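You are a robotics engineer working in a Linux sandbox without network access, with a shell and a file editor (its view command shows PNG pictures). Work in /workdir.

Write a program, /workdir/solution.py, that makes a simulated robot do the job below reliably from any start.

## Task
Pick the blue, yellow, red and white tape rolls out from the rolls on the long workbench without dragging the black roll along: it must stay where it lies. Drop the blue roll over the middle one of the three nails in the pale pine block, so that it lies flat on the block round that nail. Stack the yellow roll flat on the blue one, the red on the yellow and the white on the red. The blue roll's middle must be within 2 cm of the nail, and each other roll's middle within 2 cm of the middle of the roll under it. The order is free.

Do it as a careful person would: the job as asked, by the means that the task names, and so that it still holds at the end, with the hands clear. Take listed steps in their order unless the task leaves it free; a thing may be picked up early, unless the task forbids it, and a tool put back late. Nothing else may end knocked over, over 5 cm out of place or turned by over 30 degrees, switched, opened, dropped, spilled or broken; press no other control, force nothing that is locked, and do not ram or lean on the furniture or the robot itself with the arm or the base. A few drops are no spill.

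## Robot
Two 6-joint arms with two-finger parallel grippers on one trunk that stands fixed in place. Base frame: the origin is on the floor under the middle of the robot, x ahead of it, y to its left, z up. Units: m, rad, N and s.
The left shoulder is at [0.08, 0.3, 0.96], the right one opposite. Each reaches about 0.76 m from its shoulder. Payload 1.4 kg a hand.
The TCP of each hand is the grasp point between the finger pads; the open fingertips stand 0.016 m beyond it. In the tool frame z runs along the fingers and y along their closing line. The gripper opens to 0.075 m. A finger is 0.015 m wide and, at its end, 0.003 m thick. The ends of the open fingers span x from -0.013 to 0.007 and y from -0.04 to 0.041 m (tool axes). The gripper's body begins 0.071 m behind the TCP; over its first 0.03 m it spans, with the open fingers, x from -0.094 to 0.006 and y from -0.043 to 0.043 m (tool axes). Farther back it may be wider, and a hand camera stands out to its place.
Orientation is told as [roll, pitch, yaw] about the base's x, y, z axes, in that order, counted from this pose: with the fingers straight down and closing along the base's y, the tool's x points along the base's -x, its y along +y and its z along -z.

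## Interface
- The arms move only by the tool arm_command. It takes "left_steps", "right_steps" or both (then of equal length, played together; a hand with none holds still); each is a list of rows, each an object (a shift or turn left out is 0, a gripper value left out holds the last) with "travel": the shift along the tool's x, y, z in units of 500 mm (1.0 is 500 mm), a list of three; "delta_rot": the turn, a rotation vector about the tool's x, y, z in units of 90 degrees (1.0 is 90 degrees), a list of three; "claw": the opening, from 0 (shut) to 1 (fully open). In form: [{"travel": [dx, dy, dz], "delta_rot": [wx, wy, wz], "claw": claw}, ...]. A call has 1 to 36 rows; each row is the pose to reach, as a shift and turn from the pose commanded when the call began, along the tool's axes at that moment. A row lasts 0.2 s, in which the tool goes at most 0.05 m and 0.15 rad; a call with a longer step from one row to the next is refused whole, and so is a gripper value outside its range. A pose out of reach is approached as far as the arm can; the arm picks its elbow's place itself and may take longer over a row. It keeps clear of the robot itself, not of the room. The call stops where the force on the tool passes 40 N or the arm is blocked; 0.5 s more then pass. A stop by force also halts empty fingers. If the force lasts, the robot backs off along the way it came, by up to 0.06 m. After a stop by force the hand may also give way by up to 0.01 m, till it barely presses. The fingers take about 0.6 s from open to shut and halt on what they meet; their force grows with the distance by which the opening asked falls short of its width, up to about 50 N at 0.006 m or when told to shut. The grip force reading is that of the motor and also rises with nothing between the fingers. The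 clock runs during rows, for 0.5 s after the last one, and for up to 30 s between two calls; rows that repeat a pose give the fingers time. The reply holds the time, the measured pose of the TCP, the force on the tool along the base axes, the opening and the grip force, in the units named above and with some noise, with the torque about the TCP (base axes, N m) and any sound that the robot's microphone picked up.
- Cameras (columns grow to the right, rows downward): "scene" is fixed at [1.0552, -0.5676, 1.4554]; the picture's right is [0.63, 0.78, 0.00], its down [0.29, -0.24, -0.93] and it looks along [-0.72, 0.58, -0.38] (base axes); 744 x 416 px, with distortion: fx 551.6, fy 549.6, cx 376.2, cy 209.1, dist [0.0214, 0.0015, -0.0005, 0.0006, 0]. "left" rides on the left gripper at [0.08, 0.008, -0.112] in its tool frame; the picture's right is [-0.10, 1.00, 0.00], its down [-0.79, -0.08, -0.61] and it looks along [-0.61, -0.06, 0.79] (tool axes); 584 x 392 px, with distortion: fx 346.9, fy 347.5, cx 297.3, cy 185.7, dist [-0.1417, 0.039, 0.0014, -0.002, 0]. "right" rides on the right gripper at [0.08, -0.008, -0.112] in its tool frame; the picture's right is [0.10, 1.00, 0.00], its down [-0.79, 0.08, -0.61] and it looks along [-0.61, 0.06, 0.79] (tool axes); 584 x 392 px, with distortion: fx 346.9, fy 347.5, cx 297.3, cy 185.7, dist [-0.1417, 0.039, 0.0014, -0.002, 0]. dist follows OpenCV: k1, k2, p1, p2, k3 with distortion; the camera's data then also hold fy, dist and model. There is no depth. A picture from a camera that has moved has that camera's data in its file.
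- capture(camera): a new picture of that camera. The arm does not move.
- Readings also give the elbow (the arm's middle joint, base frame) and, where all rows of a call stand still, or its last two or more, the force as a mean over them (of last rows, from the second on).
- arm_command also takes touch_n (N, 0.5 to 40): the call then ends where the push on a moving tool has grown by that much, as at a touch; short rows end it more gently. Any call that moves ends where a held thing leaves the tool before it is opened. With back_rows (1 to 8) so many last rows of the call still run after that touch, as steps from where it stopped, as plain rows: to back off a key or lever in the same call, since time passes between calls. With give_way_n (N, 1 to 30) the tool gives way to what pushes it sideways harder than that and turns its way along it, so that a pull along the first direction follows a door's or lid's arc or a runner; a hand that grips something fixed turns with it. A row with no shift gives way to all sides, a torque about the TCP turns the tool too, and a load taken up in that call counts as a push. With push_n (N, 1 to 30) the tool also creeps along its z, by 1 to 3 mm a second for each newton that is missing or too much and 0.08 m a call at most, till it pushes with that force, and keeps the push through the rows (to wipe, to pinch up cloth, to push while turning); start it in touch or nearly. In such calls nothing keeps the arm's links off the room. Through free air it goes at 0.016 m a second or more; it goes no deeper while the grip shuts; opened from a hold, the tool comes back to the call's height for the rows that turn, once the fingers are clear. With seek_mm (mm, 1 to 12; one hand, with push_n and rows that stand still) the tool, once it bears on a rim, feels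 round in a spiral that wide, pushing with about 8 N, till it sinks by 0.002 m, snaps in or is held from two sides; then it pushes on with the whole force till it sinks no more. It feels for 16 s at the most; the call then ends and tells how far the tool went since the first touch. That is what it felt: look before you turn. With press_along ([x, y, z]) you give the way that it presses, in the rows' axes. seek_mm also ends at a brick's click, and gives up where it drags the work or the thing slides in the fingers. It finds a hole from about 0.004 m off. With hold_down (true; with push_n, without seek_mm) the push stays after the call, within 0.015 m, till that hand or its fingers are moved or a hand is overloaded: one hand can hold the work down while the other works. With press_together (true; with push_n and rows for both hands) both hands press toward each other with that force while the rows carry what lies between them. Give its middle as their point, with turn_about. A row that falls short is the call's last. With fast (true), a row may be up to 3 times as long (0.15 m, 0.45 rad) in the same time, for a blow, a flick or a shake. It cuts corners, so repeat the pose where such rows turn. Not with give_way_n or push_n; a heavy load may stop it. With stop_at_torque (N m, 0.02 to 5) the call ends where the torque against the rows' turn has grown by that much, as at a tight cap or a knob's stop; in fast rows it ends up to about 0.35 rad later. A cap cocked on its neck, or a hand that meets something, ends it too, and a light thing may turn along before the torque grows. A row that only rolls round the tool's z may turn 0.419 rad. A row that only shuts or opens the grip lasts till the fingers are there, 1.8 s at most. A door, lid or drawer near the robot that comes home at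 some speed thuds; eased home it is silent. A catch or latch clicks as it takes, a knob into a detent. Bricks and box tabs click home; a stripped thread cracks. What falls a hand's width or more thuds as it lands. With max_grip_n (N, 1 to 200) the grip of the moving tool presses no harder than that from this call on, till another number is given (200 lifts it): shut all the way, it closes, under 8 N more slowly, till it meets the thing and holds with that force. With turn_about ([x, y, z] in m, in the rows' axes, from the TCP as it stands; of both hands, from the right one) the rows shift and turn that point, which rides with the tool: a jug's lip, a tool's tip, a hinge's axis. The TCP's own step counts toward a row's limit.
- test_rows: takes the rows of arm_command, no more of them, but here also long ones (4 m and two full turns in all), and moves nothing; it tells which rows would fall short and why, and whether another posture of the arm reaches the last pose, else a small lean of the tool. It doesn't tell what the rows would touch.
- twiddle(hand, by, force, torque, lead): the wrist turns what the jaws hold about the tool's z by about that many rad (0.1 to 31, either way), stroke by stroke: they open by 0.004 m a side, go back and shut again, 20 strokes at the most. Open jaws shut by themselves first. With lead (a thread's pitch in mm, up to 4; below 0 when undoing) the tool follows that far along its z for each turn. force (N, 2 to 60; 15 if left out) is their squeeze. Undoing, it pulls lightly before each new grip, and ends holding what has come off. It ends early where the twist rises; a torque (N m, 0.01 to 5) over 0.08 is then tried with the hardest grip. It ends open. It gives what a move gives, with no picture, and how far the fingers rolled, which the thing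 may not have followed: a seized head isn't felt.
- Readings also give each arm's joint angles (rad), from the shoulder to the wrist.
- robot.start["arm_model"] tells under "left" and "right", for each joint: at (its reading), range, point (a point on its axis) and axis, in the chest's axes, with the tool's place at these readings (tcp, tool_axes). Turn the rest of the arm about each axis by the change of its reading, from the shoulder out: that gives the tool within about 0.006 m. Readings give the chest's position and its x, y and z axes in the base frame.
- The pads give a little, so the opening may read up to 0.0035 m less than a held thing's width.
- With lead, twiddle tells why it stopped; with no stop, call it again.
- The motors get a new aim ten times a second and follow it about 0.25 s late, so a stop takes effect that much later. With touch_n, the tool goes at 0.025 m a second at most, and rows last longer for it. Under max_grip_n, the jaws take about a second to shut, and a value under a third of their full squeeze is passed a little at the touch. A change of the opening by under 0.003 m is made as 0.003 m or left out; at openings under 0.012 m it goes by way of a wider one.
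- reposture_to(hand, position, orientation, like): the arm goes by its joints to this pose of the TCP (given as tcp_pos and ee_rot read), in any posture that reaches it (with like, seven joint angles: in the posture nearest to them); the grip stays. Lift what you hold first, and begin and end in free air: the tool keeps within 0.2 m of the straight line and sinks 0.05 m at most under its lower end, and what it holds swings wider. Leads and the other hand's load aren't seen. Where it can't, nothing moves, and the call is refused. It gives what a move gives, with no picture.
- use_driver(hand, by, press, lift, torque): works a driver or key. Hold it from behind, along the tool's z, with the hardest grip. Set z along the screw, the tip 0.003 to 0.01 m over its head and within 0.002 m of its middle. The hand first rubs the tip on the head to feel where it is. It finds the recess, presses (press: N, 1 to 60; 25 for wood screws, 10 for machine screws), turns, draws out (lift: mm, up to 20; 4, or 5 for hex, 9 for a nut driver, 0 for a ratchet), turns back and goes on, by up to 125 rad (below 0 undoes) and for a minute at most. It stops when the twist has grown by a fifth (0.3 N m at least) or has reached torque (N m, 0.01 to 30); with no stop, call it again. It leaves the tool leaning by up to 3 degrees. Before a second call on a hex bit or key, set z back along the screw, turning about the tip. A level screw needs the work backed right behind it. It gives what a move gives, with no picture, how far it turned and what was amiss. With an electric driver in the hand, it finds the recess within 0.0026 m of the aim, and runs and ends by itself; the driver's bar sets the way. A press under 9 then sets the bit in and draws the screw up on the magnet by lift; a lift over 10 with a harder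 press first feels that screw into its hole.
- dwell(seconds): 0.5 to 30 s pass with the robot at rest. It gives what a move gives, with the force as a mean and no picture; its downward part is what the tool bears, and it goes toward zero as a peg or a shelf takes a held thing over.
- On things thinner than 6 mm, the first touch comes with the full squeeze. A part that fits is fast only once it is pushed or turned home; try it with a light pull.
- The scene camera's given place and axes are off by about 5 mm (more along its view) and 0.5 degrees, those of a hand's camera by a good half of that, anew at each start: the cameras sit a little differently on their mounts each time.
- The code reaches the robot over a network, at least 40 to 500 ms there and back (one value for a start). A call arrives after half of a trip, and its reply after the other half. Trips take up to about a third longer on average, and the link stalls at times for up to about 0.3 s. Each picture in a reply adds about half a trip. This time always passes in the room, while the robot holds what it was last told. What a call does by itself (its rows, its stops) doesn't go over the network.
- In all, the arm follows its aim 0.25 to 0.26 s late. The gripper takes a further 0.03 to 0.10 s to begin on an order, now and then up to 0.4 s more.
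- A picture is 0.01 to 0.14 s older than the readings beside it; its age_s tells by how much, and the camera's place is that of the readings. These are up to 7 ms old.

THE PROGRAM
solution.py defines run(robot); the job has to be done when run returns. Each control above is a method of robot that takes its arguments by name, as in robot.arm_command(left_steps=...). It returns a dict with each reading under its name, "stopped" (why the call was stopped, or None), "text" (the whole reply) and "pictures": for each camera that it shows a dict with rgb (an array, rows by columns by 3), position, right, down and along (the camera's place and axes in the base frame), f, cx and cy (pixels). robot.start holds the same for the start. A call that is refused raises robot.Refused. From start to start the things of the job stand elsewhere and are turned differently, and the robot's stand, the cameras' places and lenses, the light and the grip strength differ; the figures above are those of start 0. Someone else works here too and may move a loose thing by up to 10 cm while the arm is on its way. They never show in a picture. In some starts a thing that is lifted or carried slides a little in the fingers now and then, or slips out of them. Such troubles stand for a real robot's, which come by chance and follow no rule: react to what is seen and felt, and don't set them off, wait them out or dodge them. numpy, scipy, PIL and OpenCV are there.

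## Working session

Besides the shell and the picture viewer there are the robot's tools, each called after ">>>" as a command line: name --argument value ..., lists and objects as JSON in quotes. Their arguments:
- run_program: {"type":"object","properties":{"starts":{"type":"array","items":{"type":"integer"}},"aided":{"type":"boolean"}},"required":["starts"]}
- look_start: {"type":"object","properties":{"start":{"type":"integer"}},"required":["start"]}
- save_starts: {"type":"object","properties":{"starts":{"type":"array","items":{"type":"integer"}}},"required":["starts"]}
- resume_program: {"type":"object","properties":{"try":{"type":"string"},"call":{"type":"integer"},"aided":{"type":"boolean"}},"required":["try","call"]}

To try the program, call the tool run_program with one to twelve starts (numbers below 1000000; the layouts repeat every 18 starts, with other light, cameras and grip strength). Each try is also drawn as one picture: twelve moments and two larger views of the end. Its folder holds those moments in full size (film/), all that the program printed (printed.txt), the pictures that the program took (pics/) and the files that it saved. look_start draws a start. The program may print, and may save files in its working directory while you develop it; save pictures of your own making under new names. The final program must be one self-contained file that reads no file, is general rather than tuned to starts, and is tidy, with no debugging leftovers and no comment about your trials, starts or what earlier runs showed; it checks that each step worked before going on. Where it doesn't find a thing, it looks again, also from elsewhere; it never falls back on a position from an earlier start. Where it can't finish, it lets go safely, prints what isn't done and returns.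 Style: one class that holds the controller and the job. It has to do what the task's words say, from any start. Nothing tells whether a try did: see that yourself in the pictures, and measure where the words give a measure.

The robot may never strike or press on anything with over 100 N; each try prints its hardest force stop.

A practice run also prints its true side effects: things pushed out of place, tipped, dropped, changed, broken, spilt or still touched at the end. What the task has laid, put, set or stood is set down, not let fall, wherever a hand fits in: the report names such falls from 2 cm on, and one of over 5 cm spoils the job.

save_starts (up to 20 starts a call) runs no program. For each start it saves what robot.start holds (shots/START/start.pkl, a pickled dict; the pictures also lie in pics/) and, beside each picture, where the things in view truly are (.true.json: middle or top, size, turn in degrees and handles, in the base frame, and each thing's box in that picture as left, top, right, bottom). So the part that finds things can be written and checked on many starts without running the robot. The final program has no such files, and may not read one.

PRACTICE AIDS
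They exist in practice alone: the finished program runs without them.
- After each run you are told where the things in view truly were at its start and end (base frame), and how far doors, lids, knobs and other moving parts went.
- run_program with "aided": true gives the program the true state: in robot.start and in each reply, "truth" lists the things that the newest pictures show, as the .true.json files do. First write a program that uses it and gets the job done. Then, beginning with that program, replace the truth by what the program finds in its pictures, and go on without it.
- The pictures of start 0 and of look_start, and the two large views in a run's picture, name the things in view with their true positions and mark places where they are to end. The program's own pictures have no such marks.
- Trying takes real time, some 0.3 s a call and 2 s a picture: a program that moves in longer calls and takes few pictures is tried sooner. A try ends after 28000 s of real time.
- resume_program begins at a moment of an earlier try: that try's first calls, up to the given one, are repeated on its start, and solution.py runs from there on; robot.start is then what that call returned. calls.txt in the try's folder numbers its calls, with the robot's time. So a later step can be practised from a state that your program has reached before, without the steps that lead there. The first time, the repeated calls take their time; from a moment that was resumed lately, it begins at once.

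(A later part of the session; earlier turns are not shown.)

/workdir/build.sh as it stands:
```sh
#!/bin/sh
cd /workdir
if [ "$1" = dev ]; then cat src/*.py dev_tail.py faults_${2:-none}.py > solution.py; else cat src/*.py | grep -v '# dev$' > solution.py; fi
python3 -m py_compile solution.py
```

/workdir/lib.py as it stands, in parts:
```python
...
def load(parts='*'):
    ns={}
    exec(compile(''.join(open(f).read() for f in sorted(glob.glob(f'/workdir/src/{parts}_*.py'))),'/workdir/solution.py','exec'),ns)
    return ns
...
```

>>> run_program --starts '[872447,486592,738241,822742,553386,898553]' --aided true

```text
start 872447: the program ran to its end; ended at 398 s after 254 calls; force stops 0; side effects: none; picture: runs/043_start872447/film.png
truly, at the start (base frame, m): tape roll middle [0.61, 0.088, 0.977], turned -180.0 degrees; pine block middle [0.617, -0.111, 0.96], turned -83.0 degrees; tape roll middle [0.605, 0.08, 0.958], turned 180.0 degrees; tape roll middle [0.654, 0.065, 0.939], turned -180.0 degrees; tape roll middle [0.599, 0.055, 0.939], turned -180.0 degrees; third started nail middle [0.625, -0.18, 0.995], slid to 0.0 (shut 0.0, open 0.023); tape roll middle [0.62, 0.13, 0.939], turned -180.0 degrees; second started nail middle [0.617, -0.111, 0.995], slid to 0.0 (shut 0.0, open 0.023); first started nail middle [0.609, -0.042, 0.995], slid to 0.0 (shut 0.0, open 0.023); bench vice spindle handle middle [0.382, 0.695, 0.966], turned to -0.0 degrees (shut 0.0, open 4320.0); hex key drawer middle [0.749, -0.41, 0.72], slid to 0.0 (shut 0.0, open 0.296); flat file middle [0.787, 0.25, 0.943], turned -89.0 degrees; bench vice moving jaw middle [0.52, 0.695, 1.025], slid to -0.0 (shut 0.0, open 0.072); drill bit drawer middle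 [0.749, -0.41, 0.627], slid to 0.0 (shut 0.0, open 0.296)
truly, at the end (base frame, m): tape roll middle [0.615, -0.114, 0.999], turned 169.0 degrees; pine block middle [0.617, -0.111, 0.96], turned -83.0 degrees; tape roll middle [0.614, -0.114, 1.018], turned -176.0 degrees; tape roll middle [0.616, -0.119, 1.037], turned 173.0 degrees; tape roll middle [0.617, -0.119, 1.056], turned -115.0 degrees; third started nail middle [0.625, -0.18, 0.995], slid to 0.0 (shut 0.0, open 0.023); tape roll middle [0.62, 0.13, 0.939], turned 180.0 degrees; first started nail middle [0.609, -0.042, 0.995], slid to 0.0 (shut 0.0, open 0.023); bench vice spindle handle middle [0.382, 0.695, 0.966], turned to -0.0 degrees (shut 0.0, open 4320.0); bench vice moving jaw middle [0.52, 0.695, 1.025], slid to -0.0 (shut 0.0, open 0.072)
truly, parts that move: third started nail slides from 0 (shut) to 23 (open) mm: 0 at the start, 0 to 0 on the way, 0 at the end; second started nail slides from 0 (shut) to 23 (open) mm: 0 at the start, 0 to 0 on the way, 0 at the end; first started nail slides from 0 (shut) to 23 (open) mm: 0 at the start, 0 to 0 on the way, 0 at the end; bench vice spindle handle turns from 0 (shut) to 4320 (open) degrees: -0 at the start, -0 to -0 on the way, -0 at the end; hex key drawer slides from 0 (shut) to 296 (open) mm: 0 at the start, 0 to 0 on the way, 0 at the end; bench vice moving jaw slides from 0 (shut) to 72 (open) mm: -0 at the start, -0 to -0 on the way, -0 at the end; drill bit drawer slides from 0 (shut) to 296 (open) mm: 0 at the start, 0 to 0 on the way, 0 at the end; second slotted screw turns from 0 (shut) to 720 (open) degrees: 0 at the start, 0 to 0 on the way, 0 at the end
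Setback: INJECTED abort blue lean 65
  moved in retreat: {}
Setback: INJECTED abort yellow lean 63
  moved in retreat: {}
Setback: the yellow one has moved
  moved in retreat: {}
Setback: INJECTED abort red lean 50
  moved in retreat: {}
Setback: INJECTED abort red lean 53
  moved in retreat: {}
Setback: INJECTED abort white lean 50
  moved in retreat: {}
Done: the four rolls are stacked round the middle nail.
calls 255 cpu 40

start 486592: the program ran to its end; ended at 300 s after 193 calls; force stops 0; side effects: none; picture: runs/043_start486592/film.png
truly, at the start (base frame, m): tape roll middle [0.61, 0.038, 0.977], turned -180.0 degrees; pine block middle [0.612, -0.161, 0.96], turned -123.0 degrees; tape roll middle [0.605, 0.03, 0.958], turned 180.0 degrees; tape roll middle [0.654, 0.015, 0.939], turned -180.0 degrees; tape roll middle [0.599, 0.005, 0.939], turned -180.0 degrees; third started nail middle [0.573, -0.219, 0.995], slid to 0.0 (shut 0.0, open 0.023); second started nail middle [0.612, -0.161, 0.995], slid to 0.0 (shut 0.0, open 0.023); tape roll middle [0.62, 0.08, 0.939], turned -180.0 degrees; first started nail middle [0.651, -0.103, 0.995], slid to 0.0 (shut 0.0, open 0.023); bench vice spindle handle middle [0.382, 0.645, 0.966], turned to -0.0 degrees (shut 0.0, open 4320.0); bench vice moving jaw middle [0.52, 0.645, 1.025], slid to -0.0 (shut 0.0, open 0.072); hex key drawer middle [0.749, -0.46, 0.72], slid to 0.0 (shut 0.0, open 0.296); bench vice swivel body middle [0.616, 0.645, 1.017], turned to 0.0 degrees (shut -45.0, open 45.0); flat file middle [0.787, 0.2, 0.943], turned -89.0 degrees
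truly, at the end (base frame, m): tape roll middle [0.614, -0.161, 0.999], turned 163.0 degrees; pine block middle [0.612, -0.161, 0.96], turned -123.0 degrees; tape roll middle [0.615, -0.163, 1.018], turned 161.0 degrees; tape roll middle [0.615, -0.164, 1.037], turned 164.0 degrees; tape roll middle [0.617, -0.164, 1.056], turned 164.0 degrees; third started nail middle [0.573, -0.219, 0.995], slid to 0.0 (shut 0.0, open 0.023); first started nail middle [0.651, -0.103, 0.995], slid to 0.0 (shut 0.0, open 0.023); tape roll middle [0.62, 0.08, 0.939], turned -180.0 degrees; bench vice spindle handle middle [0.382, 0.645, 0.966], turned to -0.0 degrees (shut 0.0, open 4320.0); bench vice moving jaw middle [0.52, 0.645, 1.025], slid to -0.0 (shut 0.0, open 0.072); bench vice swivel body middle [0.616, 0.645, 1.017], turned to 0.0 degrees (shut -45.0, open 45.0)
truly, parts that move: third started nail slides from 0 (shut) to 23 (open) mm: 0 at the start, 0 to 0 on the way, 0 at the end; second started nail slides from 0 (shut) to 23 (open) mm: 0 at the start, 0 to 0 on the way, 0 at the end; first started nail slides from 0 (shut) to 23 (open) mm: 0 at the start, 0 to 0 on the way, 0 at the end; bench vice spindle handle turns from 0 (shut) to 4320 (open) degrees: -0 at the start, -0 to -0 on the way, -0 at the end; bench vice moving jaw slides from 0 (shut) to 72 (open) mm: -0 at the start, -0 to -0 on the way, -0 at the end; hex key drawer slides from 0 (shut) to 296 (open) mm: 0 at the start, 0 to 0 on the way, 0 at the end; bench vice swivel body turns from -45 (shut) to 45 (open) degrees: 0 at the start, 0 to 0 on the way, 0 at the end; second slotted screw turns from 0 (shut) to 720 (open) degrees: 0 at the start, 0 to 0 on the way, 0 at the end
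Setback: INJECTED abort blue lean 58
  moved in retreat: {}
Setback: INJECTED abort yellow lean 58
  moved in retreat: {}
Setback: INJECTED abort red lean 53
  moved in retreat: {'white': [-1.0, 1.0, 0.0]}
Setback: INJECTED abort red lean 53
  moved in retreat: {'white': [-2.0, 1.0, 0.0]}
Setback: INJECTED abort white lean 53
  moved in retreat: {}
Done: the four rolls are stacked round the middle nail.
calls 194 cpu 29

start 738241: the program ran to its end; ended at 286 s after 235 calls; force stops 0; side effects: none; picture: runs/043_start738241/film.png
truly, at the start (base frame, m): tape roll middle [0.56, 0.088, 0.977], turned -180.0 degrees; pine block middle [0.565, -0.11, 0.96], turned 131.0 degrees; tape roll middle [0.555, 0.08, 0.958], turned 180.0 degrees; tape roll middle [0.604, 0.065, 0.939], turned -180.0 degrees; tape roll middle [0.549, 0.055, 0.939], turned -180.0 degrees; tape roll middle [0.57, 0.13, 0.939], turned -180.0 degrees; second started nail middle [0.565, -0.11, 0.995], slid to 0.0 (shut 0.0, open 0.023); third started nail middle [0.519, -0.057, 0.995], slid to 0.0 (shut 0.0, open 0.023); first started nail middle [0.611, -0.163, 0.995], slid to 0.0 (shut 0.0, open 0.023); bench vice spindle handle middle [0.332, 0.695, 0.966], turned to -0.0 degrees (shut 0.0, open 4320.0); hex key middle [0.683, -0.315, 0.706], turned -89.0 degrees; hex key middle [0.683, -0.436, 0.706], turned -92.0 degrees; hex key drawer middle [0.699, -0.41, 0.72], slid to 0.0 (shut 0.0, open 0.296)
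truly, at the end (base frame, m): tape roll middle [0.569, -0.107, 0.999], turned 170.0 degrees; pine block middle [0.565, -0.11, 0.96], turned 131.0 degrees; tape roll middle [0.568, -0.108, 1.018], turned 171.0 degrees; tape roll middle [0.573, -0.108, 1.037], turned 170.0 degrees; tape roll middle [0.574, -0.107, 1.056], turned -96.0 degrees; first started nail middle [0.611, -0.163, 0.995], slid to 0.0 (shut 0.0, open 0.023); third started nail middle [0.519, -0.057, 0.995], slid to 0.0 (shut 0.0, open 0.023); tape roll middle [0.571, 0.13, 0.939], turned 180.0 degrees; bench vice moving jaw middle [0.47, 0.695, 1.025], slid to -0.0 (shut 0.0, open 0.072); flat file middle [0.737, 0.25, 0.943], turned -89.0 degrees; bench vice spindle handle middle [0.332, 0.695, 0.966], turned to -0.0 degrees (shut 0.0, open 4320.0); bench vice swivel body middle [0.566, 0.695, 1.017], turned to 0.0 degrees (shut -45.0, open 45.0)
truly, parts that move: second started nail slides from 0 (shut) to 23 (open) mm: 0 at the start, 0 to 0 on the way, 0 at the end; third started nail slides from 0 (shut) to 23 (open) mm: 0 at the start, 0 to 0 on the way, 0 at the end; first started nail slides from 0 (shut) to 23 (open) mm: 0 at the start, 0 to 0 on the way, 0 at the end; bench vice spindle handle turns from 0 (shut) to 4320 (open) degrees: -0 at the start, -0 to -0 on the way, -0 at the end; hex key drawer slides from 0 (shut) to 296 (open) mm: 0 at the start, 0 to 0 on the way, 0 at the end; bench vice moving jaw slides from 0 (shut) to 72 (open) mm: -0 at the start, -0 to -0 on the way, -0 at the end; bench vice swivel body turns from -45 (shut) to 45 (open) degrees: 0 at the start, 0 to 0 on the way, 0 at the end; second slotted screw turns from 0 (shut) to 720 (open) degrees: 0 at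 the start, 0 to 0 on the way, 0 at the end
Setback: INJECTED abort blue lean 55
  moved in retreat: {}
Setback: INJECTED abort yellow lean 53
  moved in retreat: {}
Setback: INJECTED abort red lean 42
  moved in retreat: {}
Setback: INJECTED abort red lean 42
  moved in retreat: {}
Setback: INJECTED abort white lean 42
  moved in retreat: {}
Setback: the blue one has moved
  moved in retreat: {}
Done: the four rolls are stacked round the middle nail.
calls 236 cpu 32

start 822742: the program ran to its end; ended at 265 s after 193 calls; force stops 0; side effects: none; picture: runs/043_start822742/film.png
truly, at the start (base frame, m): tape roll middle [0.61, 0.038, 0.977], turned -180.0 degrees; pine block middle [0.612, -0.161, 0.96], turned -123.0 degrees; tape roll middle [0.605, 0.03, 0.958], turned 180.0 degrees; tape roll middle [0.654, 0.015, 0.939], turned -180.0 degrees; tape roll middle [0.599, 0.005, 0.939], turned -180.0 degrees; third started nail middle [0.573, -0.219, 0.995], slid to 0.0 (shut 0.0, open 0.023); second started nail middle [0.612, -0.161, 0.995], slid to 0.0 (shut 0.0, open 0.023); tape roll middle [0.62, 0.08, 0.939], turned -180.0 degrees; first started nail middle [0.651, -0.103, 0.995], slid to 0.0 (shut 0.0, open 0.023); bench vice spindle handle middle [0.382, 0.645, 0.966], turned to -0.0 degrees (shut 0.0, open 4320.0); bench vice moving jaw middle [0.52, 0.645, 1.025], slid to -0.0 (shut 0.0, open 0.072); hex key drawer middle [0.749, -0.46, 0.72], slid to 0.0 (shut 0.0, open 0.296); flat file middle [0.787, 0.2, 0.943], turned -89.0 degrees; bench vice swivel body middle [0.616, 0.645, 1.017], turned to 0.0 degrees (shut -45.0, open 45.0)
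truly, at the end (base frame, m): tape roll middle [0.613, -0.164, 0.999], turned 167.0 degrees; pine block middle [0.612, -0.161, 0.96], turned -123.0 degrees; tape roll middle [0.611, -0.163, 1.018], turned 160.0 degrees; tape roll middle [0.612, -0.165, 1.037], turned 162.0 degrees; tape roll middle [0.612, -0.165, 1.056], turned 163.0 degrees; third started nail middle [0.573, -0.219, 0.995], slid to 0.0 (shut 0.0, open 0.023); first started nail middle [0.651, -0.103, 0.995], slid to 0.0 (shut 0.0, open 0.023); tape roll middle [0.62, 0.08, 0.939], turned 180.0 degrees; bench vice spindle handle middle [0.382, 0.645, 0.966], turned to -0.0 degrees (shut 0.0, open 4320.0); bench vice moving jaw middle [0.52, 0.645, 1.025], slid to -0.0 (shut 0.0, open 0.072); bench vice swivel body middle [0.616, 0.645, 1.017], turned to 0.0 degrees (shut -45.0, open 45.0)
truly, parts that move: third started nail slides from 0 (shut) to 23 (open) mm: 0 at the start, 0 to 0 on the way, 0 at the end; second started nail slides from 0 (shut) to 23 (open) mm: 0 at the start, 0 to 0 on the way, 0 at the end; first started nail slides from 0 (shut) to 23 (open) mm: 0 at the start, 0 to 0 on the way, 0 at the end; bench vice spindle handle turns from 0 (shut) to 4320 (open) degrees: -0 at the start, -0 to -0 on the way, -0 at the end; bench vice moving jaw slides from 0 (shut) to 72 (open) mm: -0 at the start, -0 to -0 on the way, -0 at the end; hex key drawer slides from 0 (shut) to 296 (open) mm: 0 at the start, 0 to 0 on the way, 0 at the end; bench vice swivel body turns from -45 (shut) to 45 (open) degrees: 0 at the start, 0 to 0 on the way, 0 at the end; second slotted screw turns from 0 (shut) to 720 (open) degrees: 0 at the start, 0 to 0 on the way, 0 at the end
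Setback: INJECTED abort blue lean 60
  moved in retreat: {}
Setback: INJECTED abort yellow lean 55
  moved in retreat: {}
Setback: INJECTED abort red lean 53
  moved in retreat: {}
Setback: INJECTED abort red lean 55
  moved in retreat: {'white': [-1.0, 1.0, 0.0]}
Setback: INJECTED abort white lean 53
  moved in retreat: {}
Done: the four rolls are stacked round the middle nail.
calls 194 cpu 25

start 553386: the program ran to its end; ended at 408 s after 259 calls; force stops 0; side effects: none; picture: runs/043_start553386/film.png
truly, at the start (base frame, m): tape roll middle [0.56, 0.088, 0.977], turned -180.0 degrees; pine block middle [0.562, -0.111, 0.96], turned 119.0 degrees; tape roll middle [0.555, 0.08, 0.958], turned 180.0 degrees; tape roll middle [0.604, 0.065, 0.939], turned -180.0 degrees; tape roll middle [0.549, 0.055, 0.939], turned -180.0 degrees; tape roll middle [0.57, 0.13, 0.939], turned -180.0 degrees; first started nail middle [0.596, -0.172, 0.995], slid to 0.0 (shut 0.0, open 0.023); second started nail middle [0.562, -0.111, 0.995], slid to 0.0 (shut 0.0, open 0.023); third started nail middle [0.528, -0.05, 0.995], slid to 0.0 (shut 0.0, open 0.023); bench vice spindle handle middle [0.332, 0.695, 0.966], turned to -0.0 degrees (shut 0.0, open 4320.0); hex key middle [0.683, -0.315, 0.706], turned -89.0 degrees; hex key middle [0.683, -0.436, 0.706], turned -92.0 degrees; hex key drawer middle [0.699, -0.41, 0.72], slid to 0.0 (shut 0.0, open 0.296); bench vice moving jaw middle [0.47, 0.695, 1.025], slid to -0.0 (shut 0.0, open 0.072)
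truly, at the end (base frame, m): tape roll middle [0.564, -0.117, 0.999], turned 171.0 degrees; pine block middle [0.562, -0.111, 0.96], turned 119.0 degrees; tape roll middle [0.564, -0.119, 1.018], turned 167.0 degrees; tape roll middle [0.564, -0.122, 1.037], turned 169.0 degrees; tape roll middle [0.565, -0.122, 1.056], turned -103.0 degrees; first started nail middle [0.596, -0.172, 0.995], slid to 0.0 (shut 0.0, open 0.023); third started nail middle [0.528, -0.05, 0.995], slid to 0.0 (shut 0.0, open 0.023); tape roll middle [0.57, 0.13, 0.939], turned 180.0 degrees; bench vice moving jaw middle [0.47, 0.695, 1.025], slid to -0.0 (shut 0.0, open 0.072); bench vice spindle handle middle [0.332, 0.695, 0.966], turned to -0.0 degrees (shut 0.0, open 4320.0); flat file middle [0.737, 0.25, 0.943], turned -89.0 degrees
truly, parts that move: first started nail slides from 0 (shut) to 23 (open) mm: 0 at the start, 0 to 0 on the way, 0 at the end; second started nail slides from 0 (shut) to 23 (open) mm: 0 at the start, 0 to 0 on the way, 0 at the end; third started nail slides from 0 (shut) to 23 (open) mm: 0 at the start, 0 to 0 on the way, 0 at the end; bench vice spindle handle turns from 0 (shut) to 4320 (open) degrees: -0 at the start, -0 to -0 on the way, -0 at the end; hex key drawer slides from 0 (shut) to 296 (open) mm: 0 at the start, 0 to 0 on the way, 0 at the end; bench vice moving jaw slides from 0 (shut) to 72 (open) mm: -0 at the start, -0 to -0 on the way, -0 at the end; bench vice swivel body turns from -45 (shut) to 45 (open) degrees: 0 at the start, 0 to 0 on the way, 0 at the end; second slotted screw turns from 0 (shut) to 720 (open) degrees: 0 at the start, 0 to 0 on the way, 0 at the end
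Setback: INJECTED abort blue lean 58
  moved in retreat: {}
Setback: INJECTED abort yellow lean 53
  moved in retreat: {}
Setback: INJECTED abort red lean 40
  moved in retreat: {}
Setback: INJECTED abort red lean 42
  moved in retreat: {}
Setback: the white one has moved
  moved in retreat: {}
Setback: INJECTED abort white lean 40
  moved in retreat: {}
Setback: the white roll, as it is held now, can't be laid down that way
  moved in retreat: {'white': [-5.0, 3.0, 11.0]}
Done: the four rolls are stacked round the middle nail.
calls 260 cpu 39

start 898553: the program ran to its end; ended at 351 s after 249 calls; force stops 0; side effects: none; picture: runs/043_start898553/film.png
truly, at the start (base frame, m): tape roll middle [0.56, 0.188, 0.977], turned -180.0 degrees; pine block middle [0.559, -0.011, 0.96], turned -75.0 degrees; tape roll middle [0.555, 0.18, 0.958], turned 180.0 degrees; tape roll middle [0.604, 0.165, 0.939], turned -180.0 degrees; tape roll middle [0.549, 0.155, 0.939], turned -180.0 degrees; tape roll middle [0.57, 0.23, 0.939], turned -180.0 degrees; first started nail middle [0.541, 0.057, 0.995], slid to 0.0 (shut 0.0, open 0.023); hex key middle [0.683, -0.336, 0.706], turned -92.0 degrees; hex key middle [0.683, -0.215, 0.706], turned -89.0 degrees; hex key drawer middle [0.699, -0.31, 0.72], slid to 0.0 (shut 0.0, open 0.296); flat file middle [0.737, 0.35, 0.943], turned -89.0 degrees
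truly, at the end (base frame, m): tape roll middle [0.559, -0.011, 0.999], turned 177.0 degrees; pine block middle [0.559, -0.011, 0.96], turned -75.0 degrees; tape roll middle [0.558, -0.014, 1.018], turned -155.0 degrees; tape roll middle [0.559, -0.016, 1.037], turned 180.0 degrees; tape roll middle [0.559, -0.018, 1.056], turned -148.0 degrees; tape roll middle [0.57, 0.23, 0.939], turned -180.0 degrees; first started nail middle [0.541, 0.057, 0.995], slid to 0.0 (shut 0.0, open 0.023); third started nail middle [0.577, -0.079, 0.995], slid to 0.0 (shut 0.0, open 0.023); flat file middle [0.737, 0.35, 0.943], turned -89.0 degrees; flat screwdriver middle [0.792, 0.355, 0.943], turned -91.0 degrees
truly, parts that move: first started nail slides from 0 (shut) to 23 (open) mm: 0 at the start, 0 to 0 on the way, 0 at the end; hex key drawer slides from 0 (shut) to 296 (open) mm: 0 at the start, 0 to 0 on the way, 0 at the end; second started nail slides from 0 (shut) to 23 (open) mm: 0 at the start, 0 to 0 on the way, 0 at the end; third started nail slides from 0 (shut) to 23 (open) mm: 0 at the start, 0 to 0 on the way, 0 at the end; second slotted screw turns from 0 (shut) to 720 (open) degrees: 0 at the start, 0 to 0 on the way, 0 at the end; first slotted screw turns from 0 (shut) to 720 (open) degrees: 0 at the start, 0 to 0 on the way, 0 at the end
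Setback: INJECTED abort blue lean 50
  moved in retreat: {}
Setback: INJECTED abort yellow lean 50
  moved in retreat: {}
Setback: INJECTED abort red lean 50
  moved in retreat: {}
Setback: INJECTED abort red lean 40
  moved in retreat: {}
Setback: INJECTED abort white lean 53
  moved in retreat: {}
Done: the four rolls are stacked round the middle nail.
calls 250 cpu 39
```

```bash
cd /workdir && for d in runs/043_*; do echo "== $d"; grep -E "plan|SETBACK the" $d/notes.txt | sed -E 's/\[ ?(0\.[0-9]{2})[0-9]* +(-?0\.[0-9]{2})[0-9]* .*\]/@\1,\2/; s/plan //' | cut -c1-70 | tr '\n' ';'; echo; done
python3 - <<'E'
import pickle,glob,numpy as np
for d in sorted(glob.glob('runs/043_*')):
    L=pickle.load(open(d+'/log.pkl','rb'));last={}
    for i,e in enumerate(L):
        if 'snap' in e:
            T=e['snap'][3]
            for n in ('black','block'):
                if n in T:
                    if n in last and np.abs(T[n][:3]-last[n][1]).max()>.0004: print(d,n,last[n][0],i,np.round((T[n][:3]-last[n][1])*1e3,1))
                    last[n]=i,T[n][:3]
E
```

```text
== runs/043_start486592
[12] blue right [58. 31.] None 0.97 0.0;[24] blue right [68. 32.] None 0.96 0.0;[49] yellow right [58. 41.] None 0.96 0.0;[60] yellow right [55. 41.] None 0.89 0.01;[87] red left [ 53. -21.] @0.57,0.16 0.45 0.65;[101] red left [ 53. -26.] @0.57,0.16 0.38 0.77;[112] red left [ 53. -26.] @0.57,0.16 0.39 0.74;[136] red right [63. 42.] None 0.56 0.2;[158] white right [53. 30.] None 0.98 0.0;[169] white right [58. 30.] None 0.93 0.0;
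== runs/043_start553386
[12] blue right [58. 37.] None 0.97 0.0;[24] blue left [ 60. -23.] None 0.97 0.0;[48] yellow right [53. 42.] None 0.86 0.02;[60] yellow right [55. 42.] None 0.82 0.03;[81] red left [ 40. -24.] @0.53,0.20 0.98 0.28;[94] red left [ 42. -24.] @0.53,0.20 0.9 0.3;[106] red left [ 40. -24.] @0.53,0.20 0.8 0.32;[129] red left [ 63. -11.] None 0.59 0.18;[137] SETBACK the white one has moved;[140] red left [ 42. -11.] @0.53,0.20 1.0 0.23;[161] red left [ 63. -11.] None 0.58 0.19;[182] white left [ 40. -57.] @0.53,0.04 0.94 0.09;[197] white left [ 50. -68.] @0.53,0.04 0.92 0.09;[218] SETBACK the white roll, as it is held now, can't be laid down th;[234] white right [48.  6.] None 0.94 0.0;
== runs/043_start738241
[12] blue right [55. 38.] None 0.98 0.0;[24] blue right [65. 38.] None 0.96 0.0;[54] yellow right [53. 37.] None 0.98 0.0;[71] yellow right [60. 37.] None 0.96 0.0;[92] red left [ 42. -24.] @0.52,0.20 0.97 0.28;[105] red left [ 42. -24.] @0.52,0.21 0.9 0.32;[116] red left [ 42. -24.] @0.52,0.20 0.8 0.37;[139] red right [65. 48.] None 0.46 0.29;[165] white left [ 42. -62.] @0.52,0.04 0.94 0.09;[179] white left [ 50. -67.] @0.52,0.04 0.91 0.1;[203] white right [50.  7.] None 0.94 0.0;[206] SETBACK the blue one has moved;[211] white right [58.  2.] None 0.9 0.01;
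== runs/043_start822742
[12] blue right [60. 31.] None 0.97 0.0;[24] blue right [68. 32.] None 0.94 0.0;[49] yellow right [55. 41.] None 0.96 0.0;[60] yellow right [60. 41.] None 0.91 0.01;[81] red left [ 53. -21.] @0.57,0.16 0.52 0.54;[93] red left [ 55. -21.] @0.57,0.16 0.34 1.03;[107] red left [ 53. -21.] @0.57,0.16 0.31 1.18;[133] red right [65. 42.] None 0.46 0.29;[156] white right [53. 29.] None 0.98 0.0;[167] white right [58. 29.] None 0.93 0.0;
== runs/043_start872447
[12] blue right [65. 36.] None 0.96 0.0;[25] blue right [70. 26.] None 0.89 0.01;[53] yellow right [63. 16.] None 0.6 0.16;[64] yellow right [68. 16.] None 0.63 0.14;[89] red left [ 50. -26.] @0.57,0.23 0.62 0.51;[94] SETBACK the yellow one has moved;[97] red left [ 50. -21.] @0.57,0.22 0.54 0.58;[113] red left [ 53. -20.] @0.57,0.23 0.48 0.63;[129] red left [ 53. -20.] @0.57,0.23 0.4 0.72;[154] red left [78. -7.] None 0.44 0.31;[177] white left [ 50. -59.] @0.56,0.06 0.76 0.15;[195] white left [ 53. -69.] @0.56,0.06 0.75 0.15;[223] white right [58.  0.] None 0.87 0.02;
== runs/043_start898553
[31] blue left [ 50. -13.] None 0.99 0.0;[44] blue left [ 60. -13.] None 0.97 0.0;[74] yellow left [ 50. -58.] None 0.91 0.01;[87] yellow left [ 58. -58.] None 0.88 0.01;[113] red left [ 50. -23.] None 0.73 0.07;[125] red left [ 40. -23.] @0.51,0.32 0.98 0.11;[137] red left [ 35. -23.] @0.51,0.32 0.93 0.12;[159] red left [50.  3.] None 0.99 0.0;[181] white left [ 53. -65.] None 0.72 0.08;[195] white left [ 42. -60.] @0.51,0.17 0.92 0.09;[222] white left [ 55. -15.] None 0.98 0.0;
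runs/043_start738241 black 61 68 [1. 0. 0.]
```

```bash
cd /workdir && cat faults_mix.py && cat > faults_mv.py <<'E'
def FAULTS(rng):
    return [('moved', 'blue', int(rng.integers(999))), ('slide', 'blue', .005, .15), ('moved', 'yellow', int(rng.integers(999))), ('moved', 'red', int(rng.integers(999))),
            ('block', 'red', *rng.choice([-.03, .03], 2)), ('moved', 'white', int(rng.integers(999)))]
E
./build.sh dev mv
```

```text
def FAULTS(rng):
    out = []
    for n in ORDER:
        k = rng.integers(4); a = rng.uniform(0, 7); r = rng.uniform(0.03, 0.1)
        if k == 0: out.append(('moved', n, int(rng.integers(1000))))
        if k >= 2: out.append(('block', n, float(round(r * np.cos(a) * .4, 3)), float(round(r * np.sin(a), 3))))
    return out
```

>>> run_program --starts '[486592,545169,807605,284822]' --aided true

```text
start 486592: the program ran to its end; ended at 293 s after 169 calls; force stops 0; side effects: none; picture: runs/044_start486592/film.png
truly, at the start (base frame, m): tape roll middle [0.61, 0.038, 0.977], turned -180.0 degrees; pine block middle [0.612, -0.161, 0.96], turned -123.0 degrees; tape roll middle [0.605, 0.03, 0.958], turned 180.0 degrees; tape roll middle [0.654, 0.015, 0.939], turned -180.0 degrees; tape roll middle [0.599, 0.005, 0.939], turned -180.0 degrees; third started nail middle [0.573, -0.219, 0.995], slid to 0.0 (shut 0.0, open 0.023); second started nail middle [0.612, -0.161, 0.995], slid to 0.0 (shut 0.0, open 0.023); tape roll middle [0.62, 0.08, 0.939], turned -180.0 degrees; first started nail middle [0.651, -0.103, 0.995], slid to 0.0 (shut 0.0, open 0.023); bench vice spindle handle middle [0.382, 0.645, 0.966], turned to -0.0 degrees (shut 0.0, open 4320.0); bench vice moving jaw middle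 [0.52, 0.645, 1.025], slid to -0.0 (shut 0.0, open 0.072); hex key drawer middle [0.749, -0.46, 0.72], slid to 0.0 (shut 0.0, open 0.296); bench vice swivel body middle [0.616, 0.645, 1.017], turned to 0.0 degrees (shut -45.0, open 45.0); flat file middle [0.787, 0.2, 0.943], turned -89.0 degrees
truly, at the end (base frame, m): tape roll middle [0.612, -0.16, 0.999], turned 163.0 degrees; pine block middle [0.612, -0.161, 0.96], turned -123.0 degrees; tape roll middle [0.613, -0.162, 1.018], turned 163.0 degrees; tape roll middle [0.617, -0.161, 1.037], turned 165.0 degrees; tape roll middle [0.618, -0.162, 1.056], turned 166.0 degrees; third started nail middle [0.573, -0.219, 0.995], slid to 0.0 (shut 0.0, open 0.023); first started nail middle [0.651, -0.103, 0.995], slid to 0.0 (shut 0.0, open 0.023); bench vice spindle handle middle [0.382, 0.645, 0.966], turned to -0.0 degrees (shut 0.0, open 4320.0); bench vice moving jaw middle [0.52, 0.645, 1.025], slid to -0.0 (shut 0.0, open 0.072); tape roll middle [0.62, 0.08, 0.939], turned -180.0 degrees; bench vice swivel body middle [0.616, 0.645, 1.017], turned to 0.0 degrees (shut -45.0, open 45.0)
truly, parts that move: third started nail slides from 0 (shut) to 23 (open) mm: 0 at the start, 0 to 0 on the way, 0 at the end; second started nail slides from 0 (shut) to 23 (open) mm: 0 at the start, 0 to 0 on the way, 0 at the end; first started nail slides from 0 (shut) to 23 (open) mm: 0 at the start, 0 to 0 on the way, 0 at the end; bench vice spindle handle turns from 0 (shut) to 4320 (open) degrees: -0 at the start, -0 to -0 on the way, -0 at the end; bench vice moving jaw slides from 0 (shut) to 72 (open) mm: -0 at the start, -0 to -0 on the way, -0 at the end; hex key drawer slides from 0 (shut) to 296 (open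) mm: 0 at the start, 0 to 0 on the way, 0 at the end; bench vice swivel body turns from -45 (shut) to 45 (open) degrees: 0 at the start, 0 to 0 on the way, 0 at the end; second slotted screw turns from 0 (shut) to 720 (open) degrees: 0 at the start, 0 to 0 on the way, 0 at the end
INJECT ('slide', 'blue', 0.005, 0.15)
INJECT ('block', 'red', np.float64(-0.03), np.float64(-0.03))
Setback: the yellow roll isn't where it was
INJECT moved white [ 0.024 -0.006  0.   ]
Setback: the black one has moved
Done: the four rolls are stacked round the middle nail.
calls 170 cpu 26

start 545169: the program ran to its end; ended at 275 s after 194 calls; force stops 0; side effects: none; picture: runs/044_start545169/film.png
truly, at the start (base frame, m): tape roll middle [0.56, 0.238, 0.977], turned -180.0 degrees; pine block middle [0.552, 0.032, 0.96], turned 9.0 degrees; tape roll middle [0.555, 0.23, 0.958], turned 180.0 degrees; tape roll middle [0.604, 0.215, 0.939], turned -180.0 degrees; tape roll middle [0.549, 0.205, 0.939], turned -180.0 degrees; tape roll middle [0.57, 0.28, 0.939], turned -180.0 degrees; first started nail middle [0.483, 0.022, 0.995], slid to 0.0 (shut 0.0, open 0.023); second started nail middle [0.552, 0.032, 0.995], slid to 0.0 (shut 0.0, open 0.023); hex key middle [0.683, -0.286, 0.706], turned -92.0 degrees; third started nail middle [0.621, 0.042, 0.995], slid to 0.0 (shut 0.0, open 0.023); hex key middle [0.683, -0.165, 0.706], turned -89.0 degrees; hex key drawer middle [0.699, -0.26, 0.72], slid to 0.0 (shut 0.0, open 0.296); flat file middle [0.737, 0.4, 0.943], turned -89.0 degrees
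truly, at the end (base frame, m): tape roll middle [0.556, 0.031, 0.999], turned 176.0 degrees; pine block middle [0.552, 0.032, 0.96], turned 9.0 degrees; tape roll middle [0.561, 0.029, 1.018], turned 161.0 degrees; tape roll middle [0.566, 0.026, 1.037], turned -179.0 degrees; tape roll middle [0.568, 0.026, 1.056], turned 123.0 degrees; tape roll middle [0.57, 0.28, 0.939], turned -180.0 degrees; first started nail middle [0.483, 0.022, 0.995], slid to 0.0 (shut 0.0, open 0.023); third started nail middle [0.621, 0.042, 0.995], slid to 0.0 (shut 0.0, open 0.023); flat file middle [0.737, 0.4, 0.943], turned -89.0 degrees; flat screwdriver middle [0.792, 0.405, 0.943], turned -91.0 degrees
truly, parts that move: first started nail slides from 0 (shut) to 23 (open) mm: 0 at the start, 0 to 0 on the way, 0 at the end; second started nail slides from 0 (shut) to 23 (open) mm: 0 at the start, 0 to 0 on the way, 0 at the end; third started nail slides from 0 (shut) to 23 (open) mm: 0 at the start, 0 to 0 on the way, 0 at the end; hex key drawer slides from 0 (shut) to 296 (open) mm: 0 at the start, 0 to 0 on the way, 0 at the end; first slotted screw turns from 0 (shut) to 720 (open) degrees: 0 at the start, 0 to 0 on the way, 0 at the end; second slotted screw turns from 0 (shut) to 720 (open) degrees: 0 at the start, 0 to 0 on the way, 0 at the end
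INJECT ('slide', 'blue', 0.005, 0.15)
INJECT moved yellow [ 0.061 -0.088 -0.019]
Setback: the yellow roll isn't where it was
INJECT moved red [-0.029 -0.088  0.001]
Setback: the red roll isn't where it was
INJECT ('block', 'red', np.float64(-0.03), np.float64(-0.03))
Setback: the yellow roll isn't where it was
INJECT moved white [-0.034 -0.004  0.   ]
Setback: the white roll isn't where it was
Done: the four rolls are stacked round the middle nail.
calls 195 cpu 30

start 807605: the program ran to its end; ended at 269 s after 192 calls; force stops 0; side effects: none; picture: runs/044_start807605/film.png
truly, at the start (base frame, m): tape roll middle [0.56, 0.088, 0.977], turned -180.0 degrees; pine block middle [0.555, -0.111, 0.96], turned -15.0 degrees; tape roll middle [0.555, 0.08, 0.958], turned 180.0 degrees; tape roll middle [0.604, 0.065, 0.939], turned -180.0 degrees; tape roll middle [0.549, 0.055, 0.939], turned -180.0 degrees; first started nail middle [0.487, -0.093, 0.995], slid to 0.0 (shut 0.0, open 0.023); tape roll middle [0.57, 0.13, 0.939], turned -180.0 degrees; second started nail middle [0.555, -0.111, 0.995], slid to 0.0 (shut 0.0, open 0.023); third started nail middle [0.623, -0.129, 0.995], slid to 0.0 (shut 0.0, open 0.023); bench vice spindle handle middle [0.332, 0.695, 0.966], turned to -0.0 degrees (shut 0.0, open 4320.0); hex key middle [0.683, -0.315, 0.706], turned -89.0 degrees; hex key middle [0.683, -0.436, 0.706], turned -92.0 degrees; hex key drawer middle [0.699, -0.41, 0.72], slid to 0.0 (shut 0.0, open 0.296)
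truly, at the end (base frame, m): tape roll middle [0.556, -0.112, 0.999], turned 168.0 degrees; pine block middle [0.555, -0.111, 0.96], turned -15.0 degrees; tape roll middle [0.557, -0.113, 1.018], turned 172.0 degrees; tape roll middle [0.559, -0.116, 1.037], turned 171.0 degrees; tape roll middle [0.557, -0.116, 1.056], turned 169.0 degrees; first started nail middle [0.487, -0.093, 0.995], slid to 0.0 (shut 0.0, open 0.023); tape roll middle [0.57, 0.13, 0.939], turned 180.0 degrees; third started nail middle [0.623, -0.129, 0.995], slid to 0.0 (shut 0.0, open 0.023); flat file middle [0.737, 0.25, 0.943], turned -89.0 degrees; bench vice moving jaw middle [0.47, 0.695, 1.025], slid to -0.0 (shut 0.0, open 0.072); bench vice spindle handle middle [0.332, 0.695, 0.966], turned to -0.0 degrees (shut 0.0, open 4320.0); flat screwdriver middle [0.792, 0.255, 0.943], turned -91.0 degrees; bench vice swivel body middle [0.566, 0.695, 1.017], turned to 0.0 degrees (shut -45.0, open 45.0)
truly, parts that move: first started nail slides from 0 (shut) to 23 (open) mm: 0 at the start, 0 to 0 on the way, 0 at the end; second started nail slides from 0 (shut) to 23 (open) mm: 0 at the start, 0 to 0 on the way, 0 at the end; third started nail slides from 0 (shut) to 23 (open) mm: 0 at the start, 0 to 0 on the way, 0 at the end; bench vice spindle handle turns from 0 (shut) to 4320 (open) degrees: -0 at the start, -0 to -0 on the way, -0 at the end; hex key drawer slides from 0 (shut) to 296 (open) mm: 0 at the start, 0 to 0 on the way, 0 at the end; bench vice moving jaw slides from 0 (shut) to 72 (open) mm: -0 at the start, -0 to -0 on the way, -0 at the end; bench vice swivel body turns from -45 (shut) to 45 (open) degrees: 0 at the start, 0 to 0 on the way, 0 at the end;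 second slotted screw turns from 0 (shut) to 720 (open) degrees: 0 at the start, 0 to 0 on the way, 0 at the end
INJECT moved blue [ 0.086  0.066 -0.039]
Setback: the blue roll isn't where it was
INJECT ('slide', 'blue', 0.005, 0.15)
INJECT moved yellow [-0.049 -0.089 -0.02 ]
Setback: the yellow roll isn't where it was
INJECT moved red [ 0.036 -0.001  0.   ]
Setback: the red roll isn't where it was
INJECT ('block', 'red', np.float64(0.03), np.float64(0.03))
Setback: the yellow roll isn't where it was
INJECT moved white [-0.008 -0.008  0.   ]
Done: the four rolls are stacked round the middle nail.
calls 193 cpu 31

start 284822: the program ran to its end; ended at 263 s after 181 calls; force stops 0; side effects: none; picture: runs/044_start284822/film.png
truly, at the start (base frame, m): tape roll middle [0.56, 0.188, 0.977], turned -180.0 degrees; pine block middle [0.561, -0.01, 0.96], turned 32.0 degrees; tape roll middle [0.555, 0.18, 0.958], turned 180.0 degrees; tape roll middle [0.604, 0.165, 0.939], turned -180.0 degrees; tape roll middle [0.549, 0.155, 0.939], turned -180.0 degrees; tape roll middle [0.57, 0.23, 0.939], turned -180.0 degrees; first started nail middle [0.502, -0.047, 0.995], slid to 0.0 (shut 0.0, open 0.023); second started nail middle [0.561, -0.01, 0.995], slid to 0.0 (shut 0.0, open 0.023); hex key middle [0.683, -0.215, 0.706], turned -89.0 degrees; hex key drawer middle [0.699, -0.31, 0.72], slid to 0.0 (shut 0.0, open 0.296); third started nail middle [0.62, 0.027, 0.995], slid to 0.0 (shut 0.0, open 0.023); flat file middle [0.737, 0.35, 0.943], turned -89.0 degrees
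truly, at the end (base frame, m): tape roll middle [0.561, -0.012, 0.999], turned 161.0 degrees; pine block middle [0.561, -0.01, 0.96], turned 32.0 degrees; tape roll middle [0.56, -0.016, 1.018], turned -153.0 degrees; tape roll middle [0.562, -0.021, 1.037], turned 178.0 degrees; tape roll middle [0.564, -0.021, 1.056], turned 178.0 degrees; tape roll middle [0.57, 0.23, 0.939], turned 180.0 degrees; first started nail middle [0.502, -0.047, 0.995], slid to 0.0 (shut 0.0, open 0.023); third started nail middle [0.62, 0.027, 0.995], slid to 0.0 (shut 0.0, open 0.023); flat file middle [0.737, 0.35, 0.943], turned -89.0 degrees; flat screwdriver middle [0.792, 0.355, 0.943], turned -91.0 degrees
truly, parts that move: first started nail slides from 0 (shut) to 23 (open) mm: 0 at the start, 0 to 0 on the way, 0 at the end; second started nail slides from 0 (shut) to 23 (open) mm: 0 at the start, 0 to 0 on the way, 0 at the end; hex key drawer slides from 0 (shut) to 296 (open) mm: 0 at the start, 0 to 0 on the way, 0 at the end; third started nail slides from 0 (shut) to 23 (open) mm: 0 at the start, 0 to 0 on the way, 0 at the end; second slotted screw turns from 0 (shut) to 720 (open) degrees: 0 at the start, 0 to 0 on the way, 0 at the end; first slotted screw turns from 0 (shut) to 720 (open) degrees: 0 at the start, 0 to 0 on the way, 0 at the end
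INJECT moved blue [ 0.078  0.087 -0.038]
Setback: the blue roll isn't where it was
INJECT ('slide', 'blue', 0.005, 0.15)
INJECT moved red [ 0.024 -0.042  0.001]
Setback: the red roll isn't where it was
INJECT ('block', 'red', np.float64(0.03), np.float64(0.03))
Setback: the yellow roll isn't where it was
INJECT moved white [-0.007 -0.058  0.001]
Setback: the white roll isn't where it was
Done: the four rolls are stacked round the middle nail.
calls 182 cpu 31
```

```bash
cd /workdir && ./build.sh && awk 'length>120' solution.py | wc -l; grep -nE "truth|open\(|note\(|pickle|# dev|INJECT" solution.py; md5sum solution.py; diff old/solution_final_040.py solution.py; cp solution.py old/solution_final_045.py; rm -rf old/src_045; cp -r src old/src_045
```

```text
0
644a51dfd1d3325a1fd25baf62452a0c  solution.py
861c861,862
<         A roll that a search of the whole bench turns up with a poor fit counts only once another view agrees.
---
>         A roll that seems to have jumped, or that a search of the whole bench turns up with a poor fit, counts
>         only once another view agrees.
898c899,900
<         if is_roll and best_scope in ("anywhere", "tilted") and best_quality < 0.82:
---
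>         jumped = best_scope == "nearby" and np.linalg.norm((best[0] - before[0])[SLOT[name]][:3]) > 0.012
>         if jumped or (is_roll and best_scope in ("anywhere", "tilted") and best_quality < 0.82):
899a902
>             self.doubted.add(name)
1304c1307
<         def check():
---
>         def check(telling_share=0.35):
1306c1309
<             if name not in self.look(hand) and self.visible_share(self.view, name) > 0.35:
---
>             if name not in self.look(hand) and self.visible_share(self.view, name) > telling_share:
1325c1328
<             check()
---
>             check(telling_share=0.55)
1431c1434
<         """Opens the fingers and draws them back the way they point."""
---
>         """Opens the fingers, raises them off what lies behind their tips, and draws them back the way they point."""
1432a1436
>         rise = LIFT + 0.005
1433a1438
>             rise = min(rise, self.goal(self.held.spot)[1])
1438c1443
<         self.move(hand, [(place + UP * 0.003, axes), (place - 0.06 * axes[:, 2] + UP * 0.006, axes)], 0.01, fine=True)
---
>         self.move(hand, [(place + UP * rise, axes), (place - 0.06 * axes[:, 2] + UP * 0.006, axes)], 0.01, fine=True)
```

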